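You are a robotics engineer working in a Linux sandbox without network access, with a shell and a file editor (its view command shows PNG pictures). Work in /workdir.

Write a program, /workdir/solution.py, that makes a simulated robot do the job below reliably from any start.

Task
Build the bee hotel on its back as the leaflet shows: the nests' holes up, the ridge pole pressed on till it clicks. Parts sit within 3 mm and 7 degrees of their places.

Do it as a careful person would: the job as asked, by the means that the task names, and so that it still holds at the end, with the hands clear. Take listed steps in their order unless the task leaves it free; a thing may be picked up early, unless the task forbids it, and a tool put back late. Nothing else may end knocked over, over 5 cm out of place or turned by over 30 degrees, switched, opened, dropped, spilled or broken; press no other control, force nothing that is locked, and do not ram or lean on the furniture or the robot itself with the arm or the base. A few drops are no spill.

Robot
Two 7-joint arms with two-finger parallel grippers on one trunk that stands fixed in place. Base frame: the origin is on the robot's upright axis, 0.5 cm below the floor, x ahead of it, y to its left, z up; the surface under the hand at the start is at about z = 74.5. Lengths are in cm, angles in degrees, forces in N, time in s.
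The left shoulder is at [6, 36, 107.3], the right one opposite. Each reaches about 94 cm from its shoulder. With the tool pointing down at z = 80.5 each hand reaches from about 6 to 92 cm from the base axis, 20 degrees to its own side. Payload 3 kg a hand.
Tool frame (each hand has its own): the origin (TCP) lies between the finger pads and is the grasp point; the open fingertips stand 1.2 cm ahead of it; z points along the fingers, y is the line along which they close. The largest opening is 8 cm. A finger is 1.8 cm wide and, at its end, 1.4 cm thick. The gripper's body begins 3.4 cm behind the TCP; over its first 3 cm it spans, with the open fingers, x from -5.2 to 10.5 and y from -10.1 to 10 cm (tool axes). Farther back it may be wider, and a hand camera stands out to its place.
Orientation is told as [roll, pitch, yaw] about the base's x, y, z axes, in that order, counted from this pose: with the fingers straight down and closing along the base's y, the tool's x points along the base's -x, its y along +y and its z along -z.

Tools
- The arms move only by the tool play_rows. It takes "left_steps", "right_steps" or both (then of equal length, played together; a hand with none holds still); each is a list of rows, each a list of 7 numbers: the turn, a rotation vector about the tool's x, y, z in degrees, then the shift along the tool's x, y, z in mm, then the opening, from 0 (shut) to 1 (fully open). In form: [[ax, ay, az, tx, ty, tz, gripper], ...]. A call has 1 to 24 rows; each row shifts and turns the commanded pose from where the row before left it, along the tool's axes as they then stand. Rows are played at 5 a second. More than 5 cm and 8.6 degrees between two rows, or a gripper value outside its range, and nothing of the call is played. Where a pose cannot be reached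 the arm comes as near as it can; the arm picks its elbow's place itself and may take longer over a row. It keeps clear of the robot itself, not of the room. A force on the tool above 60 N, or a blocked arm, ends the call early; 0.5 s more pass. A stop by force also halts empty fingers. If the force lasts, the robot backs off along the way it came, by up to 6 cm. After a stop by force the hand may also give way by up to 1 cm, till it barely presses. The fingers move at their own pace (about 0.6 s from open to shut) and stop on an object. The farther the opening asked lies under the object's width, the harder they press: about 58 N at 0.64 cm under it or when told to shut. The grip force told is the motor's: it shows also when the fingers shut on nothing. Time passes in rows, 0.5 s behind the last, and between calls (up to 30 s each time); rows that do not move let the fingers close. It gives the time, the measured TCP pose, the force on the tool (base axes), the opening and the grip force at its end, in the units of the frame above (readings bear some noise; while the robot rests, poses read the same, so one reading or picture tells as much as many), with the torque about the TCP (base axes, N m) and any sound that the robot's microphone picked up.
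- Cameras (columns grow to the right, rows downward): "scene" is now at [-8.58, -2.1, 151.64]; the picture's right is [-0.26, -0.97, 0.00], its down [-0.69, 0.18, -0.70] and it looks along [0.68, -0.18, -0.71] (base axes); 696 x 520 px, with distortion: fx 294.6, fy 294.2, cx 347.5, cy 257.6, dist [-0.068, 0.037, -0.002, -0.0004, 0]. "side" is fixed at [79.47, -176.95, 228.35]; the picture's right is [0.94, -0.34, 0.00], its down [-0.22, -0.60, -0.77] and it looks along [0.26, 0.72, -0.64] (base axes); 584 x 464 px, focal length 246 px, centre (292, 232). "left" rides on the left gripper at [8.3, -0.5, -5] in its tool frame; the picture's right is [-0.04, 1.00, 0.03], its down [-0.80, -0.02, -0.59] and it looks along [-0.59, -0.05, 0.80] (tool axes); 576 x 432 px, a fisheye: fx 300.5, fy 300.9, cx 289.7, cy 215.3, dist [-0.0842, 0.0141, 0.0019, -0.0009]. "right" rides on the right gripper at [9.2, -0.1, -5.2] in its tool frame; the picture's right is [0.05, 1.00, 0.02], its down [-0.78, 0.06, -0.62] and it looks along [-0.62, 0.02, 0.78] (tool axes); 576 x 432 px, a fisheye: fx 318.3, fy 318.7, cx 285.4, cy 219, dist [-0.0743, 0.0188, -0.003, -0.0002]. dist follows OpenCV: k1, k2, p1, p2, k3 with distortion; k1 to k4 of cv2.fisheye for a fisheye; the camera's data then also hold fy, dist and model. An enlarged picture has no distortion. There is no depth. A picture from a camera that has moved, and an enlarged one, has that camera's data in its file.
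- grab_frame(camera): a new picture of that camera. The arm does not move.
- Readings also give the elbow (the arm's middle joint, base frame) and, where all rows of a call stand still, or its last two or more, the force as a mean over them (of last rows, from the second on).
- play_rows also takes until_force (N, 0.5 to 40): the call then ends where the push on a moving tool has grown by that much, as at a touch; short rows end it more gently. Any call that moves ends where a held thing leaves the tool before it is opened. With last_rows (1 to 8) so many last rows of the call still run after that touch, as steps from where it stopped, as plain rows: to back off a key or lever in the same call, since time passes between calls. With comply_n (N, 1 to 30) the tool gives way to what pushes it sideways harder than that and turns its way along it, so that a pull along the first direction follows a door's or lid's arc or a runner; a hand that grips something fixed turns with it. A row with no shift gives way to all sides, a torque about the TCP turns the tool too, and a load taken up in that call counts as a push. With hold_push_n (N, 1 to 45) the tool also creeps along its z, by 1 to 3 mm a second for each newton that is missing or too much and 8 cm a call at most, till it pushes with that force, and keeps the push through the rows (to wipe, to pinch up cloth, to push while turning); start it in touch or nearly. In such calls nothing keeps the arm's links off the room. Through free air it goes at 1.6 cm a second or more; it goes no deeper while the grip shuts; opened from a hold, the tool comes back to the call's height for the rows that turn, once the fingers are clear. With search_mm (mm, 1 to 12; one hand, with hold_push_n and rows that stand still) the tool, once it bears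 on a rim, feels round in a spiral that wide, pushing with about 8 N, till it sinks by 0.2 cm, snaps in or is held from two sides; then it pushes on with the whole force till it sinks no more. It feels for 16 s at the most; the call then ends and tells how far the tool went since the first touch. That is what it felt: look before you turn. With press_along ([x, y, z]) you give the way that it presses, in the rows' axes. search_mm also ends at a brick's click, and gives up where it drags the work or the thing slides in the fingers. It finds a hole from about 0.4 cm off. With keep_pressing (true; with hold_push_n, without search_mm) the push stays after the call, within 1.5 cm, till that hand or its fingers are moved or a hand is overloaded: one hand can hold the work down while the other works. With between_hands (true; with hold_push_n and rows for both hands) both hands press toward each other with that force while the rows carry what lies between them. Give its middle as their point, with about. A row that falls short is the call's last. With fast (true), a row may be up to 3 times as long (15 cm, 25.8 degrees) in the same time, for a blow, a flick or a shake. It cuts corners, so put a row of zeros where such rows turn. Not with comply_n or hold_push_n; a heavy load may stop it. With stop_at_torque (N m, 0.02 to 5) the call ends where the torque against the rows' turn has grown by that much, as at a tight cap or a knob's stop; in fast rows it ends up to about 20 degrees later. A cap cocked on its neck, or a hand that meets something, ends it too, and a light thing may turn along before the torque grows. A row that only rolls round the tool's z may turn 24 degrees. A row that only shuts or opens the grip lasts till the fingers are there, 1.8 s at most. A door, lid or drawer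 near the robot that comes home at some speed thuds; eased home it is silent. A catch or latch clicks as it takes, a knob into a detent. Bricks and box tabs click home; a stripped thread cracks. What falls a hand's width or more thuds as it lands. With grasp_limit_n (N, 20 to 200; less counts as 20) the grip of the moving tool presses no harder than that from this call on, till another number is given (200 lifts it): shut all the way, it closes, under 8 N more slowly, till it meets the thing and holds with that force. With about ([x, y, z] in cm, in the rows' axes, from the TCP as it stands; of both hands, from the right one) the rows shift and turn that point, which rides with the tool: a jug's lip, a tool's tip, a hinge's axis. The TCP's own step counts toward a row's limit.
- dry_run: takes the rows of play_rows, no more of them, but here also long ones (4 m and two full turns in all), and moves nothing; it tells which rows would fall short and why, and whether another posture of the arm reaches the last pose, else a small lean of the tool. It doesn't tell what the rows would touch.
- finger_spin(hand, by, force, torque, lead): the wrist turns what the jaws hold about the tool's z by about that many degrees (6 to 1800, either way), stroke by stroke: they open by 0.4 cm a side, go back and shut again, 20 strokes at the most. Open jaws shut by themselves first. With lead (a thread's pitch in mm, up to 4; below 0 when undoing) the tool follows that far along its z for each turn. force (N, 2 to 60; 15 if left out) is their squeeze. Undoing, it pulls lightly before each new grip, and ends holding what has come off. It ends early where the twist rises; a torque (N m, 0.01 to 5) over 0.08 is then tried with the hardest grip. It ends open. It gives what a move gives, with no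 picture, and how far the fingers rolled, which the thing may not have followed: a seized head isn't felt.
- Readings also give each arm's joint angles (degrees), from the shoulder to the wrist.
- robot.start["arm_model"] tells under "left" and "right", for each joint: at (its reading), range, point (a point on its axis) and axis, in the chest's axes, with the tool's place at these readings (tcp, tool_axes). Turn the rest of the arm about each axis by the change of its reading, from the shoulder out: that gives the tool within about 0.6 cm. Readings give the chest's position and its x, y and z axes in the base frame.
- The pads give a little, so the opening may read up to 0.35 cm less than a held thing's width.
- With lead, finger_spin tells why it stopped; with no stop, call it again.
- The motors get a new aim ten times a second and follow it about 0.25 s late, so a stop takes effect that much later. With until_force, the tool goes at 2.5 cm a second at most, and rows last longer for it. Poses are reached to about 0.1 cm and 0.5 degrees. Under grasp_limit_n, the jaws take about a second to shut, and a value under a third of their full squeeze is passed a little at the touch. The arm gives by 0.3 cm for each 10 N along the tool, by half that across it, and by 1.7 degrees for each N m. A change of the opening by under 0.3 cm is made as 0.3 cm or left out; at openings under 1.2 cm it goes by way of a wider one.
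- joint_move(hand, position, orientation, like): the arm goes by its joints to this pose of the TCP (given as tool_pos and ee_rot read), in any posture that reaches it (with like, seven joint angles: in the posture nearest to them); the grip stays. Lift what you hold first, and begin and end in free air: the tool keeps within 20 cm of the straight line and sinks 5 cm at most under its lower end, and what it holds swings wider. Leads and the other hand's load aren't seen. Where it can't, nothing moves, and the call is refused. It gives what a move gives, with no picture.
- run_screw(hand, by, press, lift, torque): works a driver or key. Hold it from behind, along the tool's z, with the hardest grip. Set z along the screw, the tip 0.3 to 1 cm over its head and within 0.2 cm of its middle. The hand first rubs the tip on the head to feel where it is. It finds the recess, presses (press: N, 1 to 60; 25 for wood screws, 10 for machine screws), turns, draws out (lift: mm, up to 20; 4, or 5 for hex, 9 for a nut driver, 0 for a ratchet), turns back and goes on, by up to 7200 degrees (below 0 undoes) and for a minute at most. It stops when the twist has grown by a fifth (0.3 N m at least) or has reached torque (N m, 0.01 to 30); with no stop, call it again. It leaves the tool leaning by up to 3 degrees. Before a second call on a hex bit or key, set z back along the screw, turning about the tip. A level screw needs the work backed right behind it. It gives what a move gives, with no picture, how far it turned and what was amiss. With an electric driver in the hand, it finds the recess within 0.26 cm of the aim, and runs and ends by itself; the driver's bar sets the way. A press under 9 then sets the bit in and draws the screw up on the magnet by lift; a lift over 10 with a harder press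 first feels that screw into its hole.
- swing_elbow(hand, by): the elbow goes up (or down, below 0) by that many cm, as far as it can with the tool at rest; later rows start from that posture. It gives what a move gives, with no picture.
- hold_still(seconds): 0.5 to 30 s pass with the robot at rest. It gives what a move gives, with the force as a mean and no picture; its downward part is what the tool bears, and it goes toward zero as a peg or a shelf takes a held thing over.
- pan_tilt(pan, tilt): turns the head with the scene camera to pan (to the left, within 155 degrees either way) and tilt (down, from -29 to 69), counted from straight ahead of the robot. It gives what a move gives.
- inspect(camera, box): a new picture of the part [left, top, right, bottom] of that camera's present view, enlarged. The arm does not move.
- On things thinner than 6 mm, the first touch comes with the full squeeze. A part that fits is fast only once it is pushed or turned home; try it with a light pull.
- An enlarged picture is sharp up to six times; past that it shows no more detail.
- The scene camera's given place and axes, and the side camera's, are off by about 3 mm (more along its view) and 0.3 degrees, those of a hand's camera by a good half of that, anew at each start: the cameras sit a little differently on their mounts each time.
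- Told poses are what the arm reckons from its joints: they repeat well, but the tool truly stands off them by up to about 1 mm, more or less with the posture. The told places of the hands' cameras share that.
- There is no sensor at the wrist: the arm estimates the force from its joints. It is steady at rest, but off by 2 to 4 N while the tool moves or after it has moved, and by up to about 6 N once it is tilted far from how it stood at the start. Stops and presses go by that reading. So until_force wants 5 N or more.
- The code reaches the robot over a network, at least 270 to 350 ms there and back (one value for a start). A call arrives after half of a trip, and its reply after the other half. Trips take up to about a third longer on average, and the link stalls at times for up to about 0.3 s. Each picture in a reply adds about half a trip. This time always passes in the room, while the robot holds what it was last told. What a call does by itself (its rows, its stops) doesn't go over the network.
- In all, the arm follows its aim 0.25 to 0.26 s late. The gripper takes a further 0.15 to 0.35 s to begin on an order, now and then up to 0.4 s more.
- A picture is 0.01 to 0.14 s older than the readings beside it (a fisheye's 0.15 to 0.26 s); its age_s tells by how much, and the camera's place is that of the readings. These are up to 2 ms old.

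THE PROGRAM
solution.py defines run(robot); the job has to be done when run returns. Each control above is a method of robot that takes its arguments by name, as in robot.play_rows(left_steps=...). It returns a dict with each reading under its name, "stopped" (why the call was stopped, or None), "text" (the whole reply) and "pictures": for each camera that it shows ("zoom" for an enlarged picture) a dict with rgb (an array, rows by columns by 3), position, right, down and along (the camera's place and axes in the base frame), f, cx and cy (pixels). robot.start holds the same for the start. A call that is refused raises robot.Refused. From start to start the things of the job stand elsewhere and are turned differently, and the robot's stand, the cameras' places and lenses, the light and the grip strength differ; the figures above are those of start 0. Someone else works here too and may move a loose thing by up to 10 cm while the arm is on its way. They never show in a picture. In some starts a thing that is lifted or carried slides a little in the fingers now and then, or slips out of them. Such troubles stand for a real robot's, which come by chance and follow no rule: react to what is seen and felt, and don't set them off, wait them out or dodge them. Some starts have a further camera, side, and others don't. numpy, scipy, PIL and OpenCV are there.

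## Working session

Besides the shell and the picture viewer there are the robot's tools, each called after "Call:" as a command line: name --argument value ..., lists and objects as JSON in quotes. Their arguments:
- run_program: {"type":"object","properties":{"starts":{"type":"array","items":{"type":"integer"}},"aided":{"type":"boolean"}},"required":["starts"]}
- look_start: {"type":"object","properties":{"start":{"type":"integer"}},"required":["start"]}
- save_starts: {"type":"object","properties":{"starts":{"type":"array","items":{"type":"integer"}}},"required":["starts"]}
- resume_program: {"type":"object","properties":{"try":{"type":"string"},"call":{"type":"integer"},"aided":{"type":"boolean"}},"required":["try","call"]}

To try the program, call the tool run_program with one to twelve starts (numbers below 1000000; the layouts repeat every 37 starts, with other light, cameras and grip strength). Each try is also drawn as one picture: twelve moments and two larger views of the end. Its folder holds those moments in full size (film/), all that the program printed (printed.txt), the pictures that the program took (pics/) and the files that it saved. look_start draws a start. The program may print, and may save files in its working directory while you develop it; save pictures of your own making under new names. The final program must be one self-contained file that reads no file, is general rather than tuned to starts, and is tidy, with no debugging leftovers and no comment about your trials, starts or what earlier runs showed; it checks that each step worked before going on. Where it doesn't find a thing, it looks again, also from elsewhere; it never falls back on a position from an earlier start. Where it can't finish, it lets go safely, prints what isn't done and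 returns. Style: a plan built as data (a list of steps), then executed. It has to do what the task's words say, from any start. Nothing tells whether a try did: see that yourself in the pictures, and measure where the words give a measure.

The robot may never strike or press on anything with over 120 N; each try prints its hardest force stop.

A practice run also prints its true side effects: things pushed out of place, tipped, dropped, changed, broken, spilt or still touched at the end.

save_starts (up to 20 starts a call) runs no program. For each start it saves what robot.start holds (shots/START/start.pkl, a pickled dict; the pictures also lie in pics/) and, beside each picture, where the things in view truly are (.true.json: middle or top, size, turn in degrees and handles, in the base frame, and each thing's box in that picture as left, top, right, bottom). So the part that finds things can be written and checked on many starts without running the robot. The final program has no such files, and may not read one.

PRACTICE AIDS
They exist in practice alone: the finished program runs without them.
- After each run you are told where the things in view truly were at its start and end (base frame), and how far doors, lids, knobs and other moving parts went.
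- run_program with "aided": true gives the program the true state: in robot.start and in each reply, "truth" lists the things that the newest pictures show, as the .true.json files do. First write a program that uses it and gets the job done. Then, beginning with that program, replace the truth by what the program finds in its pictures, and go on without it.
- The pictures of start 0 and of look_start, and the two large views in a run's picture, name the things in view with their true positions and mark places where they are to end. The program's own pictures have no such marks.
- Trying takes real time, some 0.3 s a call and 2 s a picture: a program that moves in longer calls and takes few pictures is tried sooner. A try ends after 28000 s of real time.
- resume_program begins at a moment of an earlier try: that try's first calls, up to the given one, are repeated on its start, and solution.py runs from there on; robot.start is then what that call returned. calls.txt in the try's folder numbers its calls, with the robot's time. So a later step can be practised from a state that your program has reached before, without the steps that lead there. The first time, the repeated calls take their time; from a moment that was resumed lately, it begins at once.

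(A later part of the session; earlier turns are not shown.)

```bash
cd /workdir && wc -l src/*.py && cat src/a_geometry.py src/b_models.py
```

```text
  100 src/a_geometry.py
  351 src/b_models.py
  253 src/c_vision.py
  199 src/d_arm.py
  182 src/e_bench.py
   64 src/f_routes.py
  298 src/g_planner.py
  165 src/h_scout.py
  279 src/i_builder.py
 1891 total
"""Builds the bee hotel on its back, step by step as the leaflet shows.

Every part is found by fitting its model to the hand cameras' pictures.  Lengths are in cm,
angles in degrees, and a pose is a 4 x 4 matrix in the base frame unless it is named otherwise.
"""
import copy
import functools
import itertools
from collections import namedtuple

import cv2
import numpy as np
from scipy import fft, ndimage
from scipy.spatial import ConvexHull, cKDTree
from scipy.spatial.transform import Rotation

# ---------------------------------------------------------------------------- poses

X, Y, Z = np.eye(3)


def unit(v):
    v = np.asarray(v, float)
    return v / np.maximum(np.linalg.norm(v, axis=-1, keepdims=True), 1e-9)


def pose(position=(0, 0, 0), axes=np.eye(3)):
    matrix = np.eye(4)
    matrix[:3, :3], matrix[:3, 3] = axes, position
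    return matrix


def turn(rotvec):
    return pose(axes=cv2.Rodrigues(np.radians(rotvec))[0])


def flat_pose(x, y, z, yaw=0.0):
    return pose((x, y, z)) @ turn(Z * yaw)


def inverse(matrix):
    return pose(-matrix[:3, :3].T @ matrix[:3, 3], matrix[:3, :3].T)


def apply(matrix, points):
    return np.asarray(points, float) @ matrix[:3, :3].T + matrix[:3, 3]


def shifted(matrix, by):
    return pose(by) @ matrix


def scaled(matrix, factor):
    return pose(matrix[:3, 3] * factor, matrix[:3, :3])


def turn_between(a, b):
    """The rotation vector from pose a to pose b, in a's axes."""
    return Rotation.from_matrix(a[:3, :3].T @ b[:3, :3]).as_rotvec(degrees=True)


def angle_between(a, b):
    return np.degrees(np.arccos(np.clip((np.sum(a[:3, :3] * b[:3, :3]) - 1) / 2, -1, 1)))


def gap(a, b):
    return np.linalg.norm(a[:3, 3] - b[:3, 3])


def heading(v):
    return np.degrees(np.arctan2(v[1], v[0]))


def wrap(angle, period=360.0):
    return (angle + period / 2) % period - period / 2


def ring(radius, count, centre=(0, 0), start=0.0):
    angles = np.radians(start + 360 * np.arange(count) / count)
    return np.add(centre, radius * np.c_[np.cos(angles), np.sin(angles)])


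def stack(*layers):
    """The corners of a solid, from (outline, height) pairs."""
    return np.vstack([np.c_[outline, np.full(len(outline), z)] for outline, z in layers])


def box(x, y, z):
    return np.array(list(itertools.product(x, y, z)), float)


def rectangle(half_x, half_y, centre=(0, 0)):
    return np.add(centre, [(-half_x, -half_y), (half_x, -half_y), (half_x, half_y), (-half_x, half_y)])


def along(a, b, spacing):
    count = max(1, int(round(np.linalg.norm(b - a) / spacing)))
    return a + (b - a) * ((np.arange(count) + 0.5) / count)[:, None]


# ---------------------------------------------------------------------------- the kit's parts
# Sizes are for a kit of scale 1; the scale of the kit at hand is measured.  A part's origin is
# the middle of its underside.  The shell's is under the middle of its box, with y to the ridge.

FLOOR, RIM, PEG_TOP = 1.4, 5.8, 4.0
OUTER, INNER, GROOVE = 8.1, 6.9, 7.31
PITCH, SLOT = 4.8, 0.66
DIVIDER = (14.5, 0.6, 4.4)
NEST = (3.96, 3.96, 6.4)
NEST_TIPS = (0, 0, NEST[2] - 1.8)
GABLE = (14.4, 4.1, 4.4)
ROOF = (11.0, 1.4, 7.5)
POLE = (2.2, 2.2, 8.3)
GABLE_PEG, GABLE_BORE = (2.6, 9.42), -0.81
ROOF_MIDDLE, ROOF_BORE, ROOF_SLOPE = (5.845, 10.46), 3.2, 32.0
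RIDGE_PEG, POLE_BORE = 13.74, 0.42
PLATE_TIP, EAVE = 15.11, 10.9
RACK_FLOOR, RACK_TOP = 0.8, 2.4
LEAFLET = (14.5, 42.0, 27.0)


# A way to stand or lie on the table: the outline that then shows from above, its height, and where to grip.
Rest = namedtuple("Rest", "pose outline height period clamps")
# A place to grip a part: the point between the fingertips, the heading of the jaws' line, and the width.
# One that costs ROUGH or more serves only to fetch the part to a better place; where the jaws stand
# askew (a rotation vector), the part swings round by that much as they shut.
Clamp = namedtuple("Clamp", "tips yaw width cost askew", defaults=[0.0, np.zeros(3)])
ROUGH = 4.0


def askew(clamps, axis, angles):
    return [clamp._replace(width=clamp.width + angle / 18, cost=ROUGH + angle / 30, askew=axis * angle * way)
            for clamp in clamps for angle in angles for way in (-1, 1)]


def border(polygon):
    """Points round a counter-clockwise polygon, each with the normal that points inward."""
    return np.array([(point, unit(b - a)[::-1] * (-1, 1))
                     for a, b in zip(polygon, np.roll(polygon, -1, axis=0)) for point in along(a, b, 0.25)])


class Shape:
    """A union of convex solids, with the edges a camera can see of it and points on its skin."""

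    def __init__(self, size, colour, period, clamps=()):
        self.size, self.colour, self.period, self.clamps = np.array(size), colour, period, list(clamps)
        self.solids, self.corners = [], np.zeros((0, 3))
        self.edges = np.zeros((0, 4, 3))    # point, direction, and each side's normal times its width
        self.outline = np.zeros((0, 2, 2))  # the top face's border: point, and normal into the face
        self.skin = np.zeros((0, 3))
        self.mouths = np.zeros((0, 3))      # of the holes that tell one end from the other
        self.lying, self.twists = [], (0,)

    @property
    def upright(self):
        return Rest(np.eye(4), self.outline, self.size[2], self.period, self.clamps)

    @property
    def rests(self):
        return [self.upright, *self.lying]

    def add_solid(self, corners, shown=lambda points, directions: True, spacing=0.5):
        planes = ConvexHull(corners).equations
        planes = planes[np.unique(planes.round(3) + 0.0, axis=0, return_index=True)[1]]
        on = np.abs(corners @ planes[:, :3].T + planes[:, 3]) < 2e-3
        edges = []
        for i, j in itertools.combinations(range(len(planes)), 2):
            ends = corners[on[:, i] & on[:, j]]
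            if len(ends) == 2:
                way = unit(ends[1] - ends[0])
                sides = [planes[k, :3] * np.linalg.norm(np.cross(corners[on[:, k]] - ends[0], way), axis=1).max()
                         for k in (i, j)]
                edges += [(point, way, *sides) for point in along(*ends, np.clip(np.linalg.norm(ends[1] - ends[0]) / 4, 0.12, 0.35))]
        edges = np.array(edges)
        edges = edges[shown(edges[:, 0], edges[:, 1]) & (self.depth(edges[:, 0]) > 0.01)]
        apart = (self.edges[:, 0] @ planes[:, :3].T + planes[:, 3]).max(axis=1) > 0.01
        self.edges = np.vstack([self.edges[apart], edges])
        grid = box(*(np.linspace(a, b, int((b - a) / spacing) + 2) for a, b in zip(corners.min(0), corners.max(0))))
        depths = grid @ planes[:, :3].T + planes[:, 3]
        skin = (grid - depths.max(1)[:, None] * planes[depths.argmax(1), :3])[np.abs(depths.max(1)) < spacing / 2]
        skin = skin[(skin @ planes[:, :3].T + planes[:, 3]).max(axis=1) < 0.02]
        self.skin = np.vstack([self.skin, skin, corners])
        self.solids.append(planes)
        self.corners = np.vstack([self.corners, corners])

    def add_border(self, polygon, hole=False, drawn=True, sunk=0.0):
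        """A border of the top face, counter-clockwise; drawn if it is not an edge of a solid already."""
        self.outline = np.vstack([self.outline, border(polygon) * [[1], [-1 if hole else 1]]])
        for point, (x, y) in border(polygon) if drawn else ():
            self.add_mark((*point, self.size[2] - sunk), (y, -x, 0), Z)

    def set_lying(self, tipped, twists=(0,), rounded=False):
        """How the part lies: turned by tipped, with its length along x, and by any of the twists about its own axis."""
        corners = apply(tipped, self.corners)
        low, high = corners.min(axis=0), corners.max(axis=0)
        shift = -np.r_[(low + high)[:2] / 2, low[2]]
        flat = (corners + shift)[:, :2].round(2)
        length, width, height = high - low
        tips = max(0.15, height / 2 - 1.1)
        clamps = [Clamp((x * length, 0, tips), 90, width) for x in (0, -0.25, 0.25)]
        ends = [Clamp((x * length, 0, tips), 90, width) for x in (0, -0.33, 0.33)]
        clamps += askew(ends, Z, [angle for angle in (15, 30, 45) if width + angle / 10 < 7])
        self.twists = twists
        self.lying = [Rest(pose(shift) @ tipped @ turn(Z * twist), border(flat[ConvexHull(flat).vertices]),
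                           height / (2 if rounded else 1), 180, clamps) for twist in twists]

    def add_hole(self, centre, radius, sunk=0.0):
        self.add_border(ring(radius / np.cos(np.pi / 8), 8, centre), hole=True, sunk=sunk)
        self.mouths = np.vstack([self.mouths, (*centre, self.size[2])])

    def add_mark(self, point, direction, facing):
        """An edge that shows whenever the surface that bears it faces the camera."""
        self.edges = np.vstack([self.edges, [(point, direction, facing, np.zeros(3))]])

    def joined(self, other, seat, drawn):
        """This shape with another one fixed to it, whose edges are drawn too or only hide."""
        whole = copy.copy(self)
        whole.solids = self.solids + [planes @ inverse(seat) for planes in other.solids]
        whole.corners = np.vstack([self.corners, apply(seat, other.corners)])
        if drawn:
            whole.edges = np.vstack([self.edges, other.edges @ seat[:3, :3].T + np.outer((1, 0, 0, 0), seat[:3, 3])])
        return whole

    def depth(self, points):
        """Roughly how far the points lie outside the shape."""
        depths = [(points @ planes[:, :3].T + planes[:, 3]).max(axis=1) for planes in self.solids]
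        return np.min(depths, axis=0) if depths else np.ones(len(points))


def upright_only(points, directions):
    return np.abs(directions[:, 2]) > 0.99


def make_shell():
    shape = Shape((2 * OUTER, 2 * OUTER, RIM), "wood", 90)
    eave = PLATE_TIP - EAVE * np.tan(np.radians(ROOF_SLOPE))
    plate = [(0, PLATE_TIP), (EAVE, eave), (-EAVE, eave), (EAVE - 0.75, eave - 1.3), (0.75 - EAVE, eave - 1.3)]
    shape.add_solid(stack((plate, 0), (plate, FLOOR)), lambda p, d: p[:, 2] > 0.1)
    shape.add_solid(box((-OUTER, OUTER), (-OUTER, OUTER), (0, FLOOR)), lambda p, d: p[:, 2] > 0.1)
    for quarter in range(4):
        side = turn(Z * 90 * quarter)
        shape.add_solid(apply(side, box((-OUTER, OUTER), (GROOVE, OUTER), (FLOOR, RIM))))
        for span in between_slots(GROOVE):
            shape.add_solid(apply(side, box(span, (INNER, GROOVE), (FLOOR, RIM))),
                            lambda p, d: np.abs(p[:, :2]).max(axis=1) < INNER + 0.01)
        shape.clamps += [Clamp(apply(side, ((INNER + OUTER) / 2, y, RIM - 2)), 90 * quarter, OUTER - INNER, bool(y))
                         for y in (0, -PITCH, PITCH)]
    bores = [apply(roof_seat(side), [(x, 0, 0)])[0, :2] for side in (-1, 1) for x in (-ROOF_BORE, ROOF_BORE)]
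    for peg in [(0, RIDGE_PEG), GABLE_PEG, (-GABLE_PEG[0], GABLE_PEG[1]), *bores]:
        shape.add_solid(stack((ring(0.31, 8, peg), FLOOR), (ring(0.31, 8, peg), PEG_TOP - 0.15)), upright_only)
    shape.add_border(rectangle(OUTER, OUTER), drawn=False)
    shape.add_border(rectangle(INNER, INNER), hole=True, drawn=False)
    return shape


def between_slots(end):
    near, far = (PITCH - SLOT) / 2, (PITCH + SLOT) / 2
    return (-end, -far), (-near, near), (far, end)


def board_clamps(size, aside, bites):
    return [Clamp((x, 0, size[2] - bite), 90, size[1], 2 * bool(x) + bites[0] - bite) for x in (0, -aside, aside) for bite in bites]


def make_divider(colour, slots_up):
    shape = Shape(DIVIDER, colour, 180, board_clamps(DIVIDER, PITCH, (1.5, 1.0)))
    end, half, height = DIVIDER[0] / 2, DIVIDER[1] / 2, DIVIDER[2]
    pieces = [((-end, end), [(0.1, 0.1, 0), (0, 0, 0.35), (0, 0, height / 2)])]
    pieces += [(span, [(0, 0, height / 2), (0, 0, height - 0.4), (0.15, 0.1, height)]) for span in between_slots(end)]
    for (a, b), layers in pieces:
        shape.add_solid(stack(*((rectangle((b - a) / 2 - less_x, half - less_y, ((a + b) / 2, 0)), z if slots_up else height - z)
                                for less_x, less_y, z in layers)))
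    shape.add_border(rectangle(end - 0.1, half), drawn=False)
    shape.mouths = box((-PITCH / 2, PITCH / 2), [0], [height - 0.6 if slots_up else 0.6])
    shape.set_lying(turn(X * 90))
    return shape


def make_block():
    shape = Shape(NEST, "red", 180, [Clamp(NEST_TIPS, yaw, 4.0) for yaw in (0, 90)])
    shape.clamps += askew(shape.clamps, Z, [20])
    body, face = rectangle(2.01, 2.01), rectangle(1.91, 1.91)
    shape.add_solid(stack((face, 0), (body, 0.11), (body, NEST[2] - 0.11), (face, NEST[2])))
    shape.add_border(rectangle(1.97, 1.97), drawn=False)
    for x in (-0.9, 0.9):
        shape.add_border(rectangle(0.245, 1.3, (x, 0)), hole=True)
    shape.mouths = box((-0.9, 0.9), (-0.3, 0.3), [NEST[2]])
    shape.set_lying(turn(Y * 90), (0, 90))
    return shape


def make_canes():
    shape = Shape(NEST, "straw", 60, [Clamp(NEST_TIPS, yaw, 3.9) for yaw in range(15, 180, 30)])
    body = ring(NEST[0] / 2, 12)
    shape.add_solid(stack((body, 0), (body, NEST[2])), upright_only)
    for centre in [(0, 0), *ring(0.795, 6), *ring(1.56, 12)]:
        shape.add_hole(centre, 0.22)
    for x, y in body:
        shape.add_mark((x, y, 0), unit((-y, x, 0)), unit((x, y, -0.4)))
    shape.set_lying(turn(Y * 90) @ turn(Z * 15), (0, 30), rounded=True)
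    return shape


def make_log():
    shape = Shape(NEST, "wood", 60, [Clamp(NEST_TIPS, yaw, 3.9) for yaw in range(15, 180, 30)])
    body, face = ring(1.96, 24), ring(1.81, 24)
    shape.add_solid(stack((face, 0), (body, 0.13), (body, NEST[2] - 0.13), (face, NEST[2])),
                    lambda p, d: p[:, 2] < NEST[2] - 0.5)
    shape.add_border(face)
    shape.add_hole((0, 0), 0.34)
    for centre in ring(1.1, 6):
        shape.add_hole(centre, 0.26)
    shape.set_lying(turn(Y * 90), (0, 15, -15, 30), rounded=True)
    return shape


def make_gable():
    """The gable is gripped off its middle, where the inner finger finds room between two nests."""
    shape = Shape(GABLE, "yellow", 360, [Clamp((side * 2.55, -0.3, GABLE[2] - 1.2), 90 - 5 * side, 3.5) for side in (-1, 1)])
    others = [Clamp((side * x, y, GABLE[2] - 2.2), 90 - side * skew, width, ROUGH) for side in (-1, 1)
              for x, y, skew, width in ((3.2, -0.5, 30, 3.8), (5.8, -1.2, 0, 1.7), (5.7, -1.25, 30, 2.1))]
    others.append(Clamp((0, 0, GABLE[2] - 2.2), 90, GABLE[1], ROUGH))
    shape.clamps += others + askew(others, X, (14, 25)) + askew(others, Z, [18])
    end, half = GABLE[0] / 2, GABLE[1] / 2
    face = np.array([(-end, -half), (end, -half), (end, 0.38 - half), (0.78, half), (-0.78, half), (-end, 0.38 - half)])
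    shape.add_solid(stack((face, 0), (face, GABLE[2])))
    shape.add_border(face, drawn=False)
    for x, y, radius in ((-GABLE_PEG[0], GABLE_BORE, 0.32), (GABLE_PEG[0], GABLE_BORE, 0.42), (0, -0.81, 0.35),
                         (0, 0.8, 0.35), (-1.3, 0, 0.25), (1.3, 0, 0.25), (-4.21, -1.21, 0.25), (4.21, -1.21, 0.25)):
        shape.add_hole((x, y), radius)
    shape.set_lying(turn(X * 90))
    return shape


def make_roof():
    shape = Shape(ROOF, "blue", 180, board_clamps(ROOF, ROOF_BORE, (1.6, 1.0)))
    face = rectangle(ROOF[0] / 2, ROOF[1] / 2)
    shape.add_solid(stack((face, 0), (face, ROOF[2])))
    shape.add_border(face, drawn=False)
    for x in (-ROOF_BORE, ROOF_BORE):
        shape.add_hole((x, 0), 0.35, sunk=0.12)
    shape.set_lying(turn(X * 90))
    return shape


def make_pole():
    shape = Shape(POLE, "red", 15, [Clamp((0, 0, POLE[2] - 1.7), yaw, POLE[0]) for yaw in range(0, 180, 30)])
    body = ring(POLE[0] / 2 + 0.01, 20)
    shape.add_solid(stack((body, 0), (body, POLE[2] - 0.24), (ring(POLE[0] / 2 - 0.24, 20), POLE[2])))
    shape.add_border(body, drawn=False)
    for x, y in ring(POLE_BORE, 12):
        shape.add_mark((x, y, 0), unit((-y, x, 0)), -Z)
    shape.mouths = stack((ring(0.12, 6), 0))
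    shape.set_lying(turn(Y * 90), rounded=True)
    return shape


def make_cheeks(size):
    """The piece of a rack that holds a board of this size, in the board's frame."""
    shape = Shape((0.82 * size[0], size[1] + 4.4, RACK_TOP), "wood", 180)
    for side in (-1, 1):
        across = side * (size[1] / 2 + np.array([0.1, 2.2]))
        shape.add_solid(box(shape.size[0] * np.array([-0.5, 0.5]), across, (-RACK_FLOOR, RACK_TOP - RACK_FLOOR)))
    return shape


def make_leaflet():
    """The leaflet stands like a tent, with its origin at the foot of its face."""
    shape = Shape(LEAFLET, "white", 360)
    depth, width, height = LEAFLET
    corners = [(x, y, z) for x, z in ((0, 0), (depth, height), (1.5 * depth, 0)) for y in (-width / 2, width / 2)]
    shape.add_solid(np.array(corners), lambda p, d: p[:, 0] < depth + 0.01, spacing=1.2)
    return shape


def roof_seat(side):
    return flat_pose(side * ROOF_MIDDLE[0], ROOF_MIDDLE[1], FLOOR, -side * ROOF_SLOPE)


def make_shapes():
    return {"shell": make_shell(), "white divider": make_divider("white", True),
            "green divider": make_divider("green", False), "nest block": make_block(),
            "cane bundle": make_canes(), "drilled log": make_log(), "gable block": make_gable(),
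            "roof board": make_roof(), "ridge pole": make_pole(), "leaflet": make_leaflet()}


class Thing:
    """A shape somewhere in the room."""

    def __init__(self, kind, shape, at, scale):
        self.kind, self.shape, self.at, self.scale = kind, shape, at, scale
        self.seat = None    # where it sits in the shell's frame, once it is built in
        self.rack = None    # the piece of a rack that it was found in
        self.known_way_up = at[2, 2] > 0.7

    def copy(self, at):
        return Thing(self.kind, self.shape, at, self.scale)

    def place(self, points):
        return apply(self.at, np.asarray(points) * self.scale)

    @property
    def size(self):
        return self.shape.size * self.scale

    @property
    def middle(self):
        return self.place(Z * self.shape.size[2] / 2)

    @property
    def skin(self):
        return self.place(self.shape.skin)

    @property
    def resting(self):
        """Which of its ways to rest the thing is nearest to."""
        return int(np.argmax([rest.pose[2, :3] @ self.at[2, :3] for rest in self.shape.rests]))

    @property
    def rest(self):
        return self.shape.rests[self.resting]

    @property
    def stands(self):
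        return self.resting == 0

    def depth(self, points):
        return self.shape.depth(apply(inverse(self.at), points) / self.scale)

    def hides(self, eye, points):
        """Which of the points this thing hides from the eye."""
        back = inverse(self.at)
        eye = apply(back, eye) / self.scale
        rays = apply(back, points) / self.scale - eye
        low, high = self.shape.corners.min(axis=0), self.shape.corners.max(axis=0)
        near = np.flatnonzero(pierced(np.c_[np.vstack([np.eye(3), -np.eye(3)]), np.r_[-high, low]], eye, rays))
        hidden = np.zeros(len(points), bool)
        if len(near):
            hidden[near] = np.any([pierced(planes, eye, rays[near]) for planes in self.shape.solids], axis=0)
        return hidden


def pierced(planes, eye, rays):
    """Which of the stretches from the eye to eye + ray pass through a convex solid."""
    rates = rays @ planes[:, :3].T + 1e-12
    crossings = -(planes[:, :3] @ eye + planes[:, 3] + 0.01) / rates
    enter = np.where(rates < 0, crossings, 0).max(axis=1, initial=0)
    leave = np.where(rates > 0, crossings, 1).min(axis=1, initial=1)
    return enter < leave
```

```bash
cd /workdir && cat src/c_vision.py
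```

```text
# ---------------------------------------------------------------------------- pictures

COLOURS = {
    "red": lambda r, g, b: (r > 1.75 * g) & (r > 1.5 * b),
    "green": lambda r, g, b: (g > 1.2 * r) & (g > 1.03 * b),
    "blue": lambda r, g, b: (b > 1.4 * r) & (b > 1.12 * g),
    "yellow": lambda r, g, b: (g > 1.9 * b) & (g > 0.55 * r) & (g < 1.2 * r),
    "straw": lambda r, g, b: (g > 1.2 * b) & (g > 0.6 * r) & (g < 1.25 * r),
    "wood": lambda r, g, b: (r > 1.08 * b) & (r > 0.95 * g) & (r < 2.3 * g),
    "white": lambda r, g, b: (np.minimum(np.minimum(r, g), b) > np.maximum(0.7 * np.maximum(np.maximum(r, g), b), 70)),
}

# The mix of red, green and blue in which a colour stands out as light.
LIGHTS = {"red": (1.5, -1, 0), "green": (-0.5, 1.5, 0), "blue": (0, 0, 1), "white": (0, 0, 1),
          **dict.fromkeys(("yellow", "straw", "wood"), (0.6, 0.4, 0))}

# How far a first guess may be off: along x, y, z (cm) and about them (degrees).
STANDING = (0.25, 0.25, 0.08, 0.1, 0.1, 3.0)
LOOSELY = (0.2, 0.2, 0.2, 1.5, 1.5, 2.0)
LENS_PLAY = (0.18, 0.18, 0.35, 0.2, 0.2, 0.2)


def sample(image, pixels):
    """The image's values at pixels of any leading shape, interpolated."""
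    flat = pixels.reshape(-1, 2).astype(np.float32)
    padded = np.pad(flat, ((0, -len(flat) % 1024 or 1024), (0, 0))).reshape(-1, 1024, 2)
    values = cv2.remap(image, padded, None, cv2.INTER_LINEAR, borderMode=cv2.BORDER_REPLICATE)
    return values.reshape(-1, *image.shape[2:])[:len(flat)].reshape(*pixels.shape[:-1], *image.shape[2:])


def slopes(image):
    return [cv2.Sobel(image, cv2.CV_32F, *order, scale=1 / 8) for order in ((1, 0), (0, 1))]


# Points on edges, where they show, their normals there, and how many pixels a cm along x, y or z pulls them that way.
Edges = namedtuple("Edges", "points pixels normals pulls weights")


class View:
    """A picture from a hand's camera."""

    def __init__(self, picture, arm, tool, opening):
        self.picture, self.arm, self.tool, self.opening = picture, arm, tool, opening
        axes = Rotation.from_matrix(np.column_stack([picture[key] for key in ("right", "down", "along")]))
        self.mount = inverse(tool) @ pose(picture["position"], axes.as_matrix())
        self.image = cv2.GaussianBlur(np.asarray(picture["rgb"], np.float32), (0, 0), 0.8)
        self.slopes = slopes(np.log(self.image + 25))
        self.grain = 3 * float(np.percentile(np.linalg.norm(self.slopes[0][::3, ::3], axis=2), 40)) + 0.008

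    def moved_to(self, tool):
        """The same camera at another tool pose, to tell where things would show."""
        other = copy.copy(self)
        other.tool = tool
        return other

    @property
    def camera(self):
        return self.tool @ self.mount @ self.arm.lens_fix

    @property
    def eye(self):
        return self.camera[:3, 3]

    def project(self, points):
        data = self.picture
        local = apply(inverse(self.camera), points)
        if data.get("model") == "fisheye":
            across = np.maximum(np.hypot(local[..., 0], local[..., 1]), 1e-9)
            angle = np.minimum(np.arctan2(across, local[..., 2]), 1.45)
            factor = angle * np.polyval([*data["dist"][::-1], 1], angle ** 2) / across
        else:
            factor = 1 / np.maximum(local[..., 2], 0.1)
        return local[..., :2] * factor[..., None] * (data["f"], data.get("fy", data["f"])) + (data["cx"], data["cy"])

    def frames(self, pixels, margin=4):
        rows, columns = self.image.shape[:2]
        inside = np.all((pixels > margin) & (pixels < (columns - 1 - margin, rows - 1 - margin)), axis=-1)
        if self.picture.get("model") == "fisheye":
            inside &= np.linalg.norm(pixels - (self.picture["cx"], self.picture["cy"]), axis=-1) < 0.97 * self.picture["f"]
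        return inside

    def sees(self, points, things):
        seen, eye = self.frames(self.project(points)), self.eye
        for thing in [Hand(self.tool, self.opening), *things]:
            seen[seen] = ~thing.hides(eye, points[seen])
        return seen

    def edges(self, thing, others):
        """The edges of a thing that should show here."""
        points, directions, side_a, side_b = thing.shape.edges.transpose(1, 0, 2)
        rays = apply(inverse(thing.at), self.eye) / thing.scale - points
        per_cm = self.picture["f"] / np.sum(rays ** 2, axis=1)
        wide_a, wide_b = (np.sum(side * rays, axis=1) * per_cm for side in (side_a, side_b))
        mark = ~side_b.any(axis=1)
        crease = (np.minimum(wide_a, wide_b) > 4) & (np.sum(unit(side_a) * unit(side_b), axis=1) < 0.8)
        shows = np.where(mark, wide_a > 3, crease | (wide_a * wide_b < 0))
        shows &= np.abs(np.sum(unit(rays) * directions, axis=1)) < 0.97
        shows[shows] = self.sees(thing.place(points[shows]), [thing, *others])
        points, directions = thing.place(points[shows]), directions[shows] @ thing.at[:3, :3].T
        pixels = self.project(points)
        rates = (self.project(points[:, None] + 0.01 * np.eye(3)) - pixels[:, None]) / 0.01
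        normals = unit(np.einsum("ij,ijk->ik", directions, rates))[:, ::-1] * (1, -1)
        return Edges(points, pixels, normals, np.einsum("ijk,ik->ij", rates, normals), np.where(crease[shows], 0.4, 1.0))

    def crossings(self, pixels, normals, width):
        """The edges that the picture has across each normal, by half pixels: offsets and clearness (0 to 1)."""
        steps = np.arange(-2 * width - 1, 2 * width + 2) / 2
        dx, dy = (sample(slope, pixels[:, None] + steps[:, None] * normals[:, None]) for slope in self.slopes)
        nx, ny = normals.T[:, :, None, None].astype(np.float32)
        across, sideways = (np.sum(slope ** 2, axis=2) for slope in (nx * dx + ny * dy, nx * dy - ny * dx))
        before, here, after = across[:, :-2], across[:, 1:-1], across[:, 2:]
        peak = (here >= before) & (here > after)
        offsets = steps[1:-1] + peak * (before - after) / np.minimum(before - 2 * here + after, -1e-12) / 4
        outshone = ndimage.maximum_filter1d(here, 13, axis=1) - here
        return offsets, peak * here / (here + 6 * sideways[:, 1:-1] + 0.5 * outshone + self.grain ** 2)

    def plan_view(self, height, corner, cells, cell):
        """The picture laid flat on a level plane, and which of its cells are in sight."""
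        x, y = np.meshgrid(*(corner[k] + cell * np.arange(cells[k]) for k in (0, 1)))
        points = np.dstack([x, y, np.full(x.shape, height)])
        pixels = self.project(points)
        blur = 0.4 * cell * self.picture["f"] / (self.eye[2] - height)
        return sample(cv2.GaussianBlur(self.image, (0, 0), blur), pixels), self.frames(pixels)


def nudge(step, frame):
    """The motion that shifts by step[:3] and turns by step[3:6] in a frame."""
    return frame @ pose(step[:3]) @ turn(step[3:6]) @ inverse(frame)


def levers(edges, frame):
    """How the edges' offsets in the picture change with a nudge in this frame."""
    return np.c_[edges.pulls @ frame[:3, :3], np.radians(np.cross(edges.points - frame[:3, 3], edges.pulls) @ frame[:3, :3])]


def stakes(edges):
    """How much each edge counts; the few that pin a thing down one way count as much as the many that do so another way."""
    offsets = edges.points - edges.points.mean(axis=0)
    rows = np.c_[unit(edges.pulls), np.cross(offsets, unit(edges.pulls)) / np.linalg.norm(offsets, axis=1).mean()]
    rows *= np.sqrt(edges.weights)[:, None]
    leverage = np.sum(rows @ np.linalg.inv(rows.T @ rows + REG * len(rows) * np.eye(6)) * rows, axis=1)
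    return leverage / leverage.sum()
REG = float(os.environ.get('REG', 0.005))


def coarse_step(rows, clear, weights, sigma):
    """The step that lays the most edges on the picture's, by a random search that narrows down."""
    dice, width = np.random.default_rng(0), clear.shape[1] // 4
    steps = np.vstack([np.zeros_like(sigma), dice.normal(size=(2500, len(sigma))) * sigma * 1.2])
    for blur in np.geomspace(max(1.0, width / 9), 1.0, 5):
        kernel = np.exp(-0.5 * (np.arange(-int(5 * blur), int(5 * blur) + 1) / (2 * blur)) ** 2)
        heights = ndimage.grey_dilation(clear, structure=kernel[None] - 1)
        columns = np.clip(np.rint(2 * (steps @ rows.T + width)).astype(int), 0, 4 * width)
        scores = heights[np.arange(len(rows)), columns] @ weights / weights.sum() - 0.002 * np.sum((steps / sigma) ** 2, axis=1)
        best = steps[np.argsort(-scores)[:30]]
        steps = np.vstack([best, np.repeat(best, 25, axis=0) + dice.normal(size=(750, len(sigma))) * sigma * 2 * blur / width])
    return best[0]


def fine_step(rows, offsets, clear, sigma, total):
    """The step that lays each edge on the nearest one in the picture, by weighted least squares."""
    spreads = np.hypot(0.5, 0.015 * np.linalg.norm(rows[:, :3], axis=1))[:, None]
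    step = np.zeros_like(sigma)
    for tolerance in (4, 3, 2, 1.5, 1.5):
        weights = clear / (3 * spreads) ** 2 / (1 + ((offsets - (rows @ step)[:, None]) / (tolerance * spreads)) ** 2) ** 2
        nearest = np.arange(len(rows)), weights.argmax(axis=1)
        step = np.linalg.solve(rows.T * weights[nearest] @ rows + np.diag(sigma ** -2),
                               rows.T @ (weights * offsets)[nearest] - total / sigma ** 2)
    return step


def fit(thing, views, others=(), play=STANDING, frame=None, scale_play=0.0, lens=False, searches=1):
    """Moves a thing till its edges lie on those in the pictures; with lens, the camera on its bracket too."""
    frame = pose(thing.middle) if frame is None else frame
    sigma = np.maximum(np.r_[play, scale_play, np.multiply(LENS_PLAY, lens)], 1e-6)
    arm = views[0].arm
    total = lens * np.r_[np.zeros(7), arm.lens_fix[:3, 3], turn_between(np.eye(4), arm.lens_fix)]
    for coarse in [True] * searches + [False] * 2:
        traced = []
        for view in views:
            edges = view.edges(thing, others)
            if len(edges.points) >= 12:
                rows = np.c_[levers(edges, frame), np.sum(edges.pulls * (edges.points - thing.at[:3, 3]), axis=1), -levers(edges, view.camera)]
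                traced.append((view, edges, rows))
        if not traced:
            return
        rows = np.vstack([rows for _, _, rows in traced])
        width = int(np.clip(3 * np.percentile(np.linalg.norm(rows * sigma, axis=1), 97), 5, 90)) if coarse else 5
        offsets, clear = map(np.vstack, zip(*[view.crossings(edges.pixels, edges.normals, width) for view, edges, _ in traced]))
        if coarse:
            draws = np.diff(np.floor(np.cumsum(np.concatenate([stakes(edges) for _, edges, _ in traced])) * 260 / len(traced)), prepend=0)
            step = coarse_step(rows[draws > 0], clear[draws > 0], draws[draws > 0], sigma)
        else:
            step = fine_step(rows, offsets, clear * np.concatenate([edges.weights for _, edges, _ in traced])[:, None], sigma, total)
        total += step
        thing.at = nudge(step, frame) @ thing.at
        thing.scale *= 1 + step[6]
        if lens:
            arm.lens_fix = arm.lens_fix @ nudge(step[7:], np.eye(4))


Match = namedtuple("Match", "edges colour share")


def match(thing, view, others=()):
    """The parts of a thing's edges and of its colour that a picture bears out, and the part in sight."""
    edges = view.edges(thing, others)
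    skin = thing.skin[::max(1, len(thing.shape.skin) // 700)]
    skin = skin[~thing.hides(view.eye, skin)]
    seen = view.sees(skin, others)
    if len(edges.points) < 12 or not seen.any():
        return Match(0.0, 0.0, 0.0)
    offsets, clear = view.crossings(edges.pixels, edges.normals, 4)
    slack = np.hypot(0.9, 0.04 * np.linalg.norm(edges.pulls, axis=1))
    found = np.any((np.abs(offsets) < slack[:, None]) & (clear > 0.4), axis=1)
    inward = np.clip((thing.middle - skin) @ thing.at[:3, :3], -0.25, 0.25) @ thing.at[:3, :3].T
    tinted = COLOURS[thing.shape.colour](*(sample(view.image, view.project((skin + inward)[seen])) + 2).T)
    return Match(found @ stakes(edges), tinted.mean(), seen.mean())


def spot(shape, rest, view, foot, scales, area, count):
    """Where a part that rests this way may be, by its outline: (score, pose, scale), best first."""
    points, normals = (rest.outline @ (1, 1j)).T
    radius = np.abs(points).max()
    cell = 0.12 if radius < 3 else 0.2 if radius < 8 else 0.3
    cells = [fft.next_fast_len(int(length / cell)) for length in area[1] - area[0]]
    image, seen = view.plan_view(foot + rest.height * np.mean(scales), area[0], cells, cell)
    dx, dy = slopes(np.log(np.maximum(image @ np.float32(LIGHTS[shape.colour]), 0) + 12))
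    tint = cv2.dilate(COLOURS[shape.colour](*(image + 2).transpose(2, 0, 1)).astype(np.uint8), np.ones((5, 5)))
    # Bark may be lighter or darker than the table, and squaring a slope drops its sign.
    power, faint = (2, 0.012) if shape.colour == "wood" and rest.pose[2, 2] < 0.5 else (1, 0.05)
    spectrum = fft.fft2((((dx + 1j * dy) / (np.hypot(dx, dy) + faint)) ** power * seen * tint).astype(np.complex64))
    best, choice = np.zeros(image.shape[:2], np.float32), np.zeros(image.shape[:2], int)
    trials = list(itertools.product(scales, np.arange(0, rest.period, np.degrees(1.6 * cell / radius))))
    for index, (scale, yaw) in enumerate(trials):
        spin = np.exp(1j * np.radians(yaw))
        at = np.round(points * spin * scale / cell)
        template = np.zeros(spectrum.shape, np.complex64)
        np.add.at(template, (at.imag.astype(int), at.real.astype(int)), (normals * spin) ** power / len(points))
        score = fft.ifft2(spectrum * fft.fft2(template).conj()).real
        choice[score > best] = index
        best = np.maximum(best, score)
    spots = []
    while len(spots) < count and best.max() > 0.3:
        row, column = np.unravel_index(best.argmax(), best.shape)
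        scale, yaw = trials[choice[row, column]]
        at = flat_pose(*(area[0] + cell * np.array([column, row])), foot, yaw) @ scaled(rest.pose, scale)
        spots.append((best[row, column], at, scale))
        taken = points * np.exp(1j * np.radians(yaw)) / cell + complex(column, row)
        cv2.fillConvexPoly(best, cv2.convexHull(np.c_[taken.real, taken.imag].astype(np.int32)), 0)
    return spots
```

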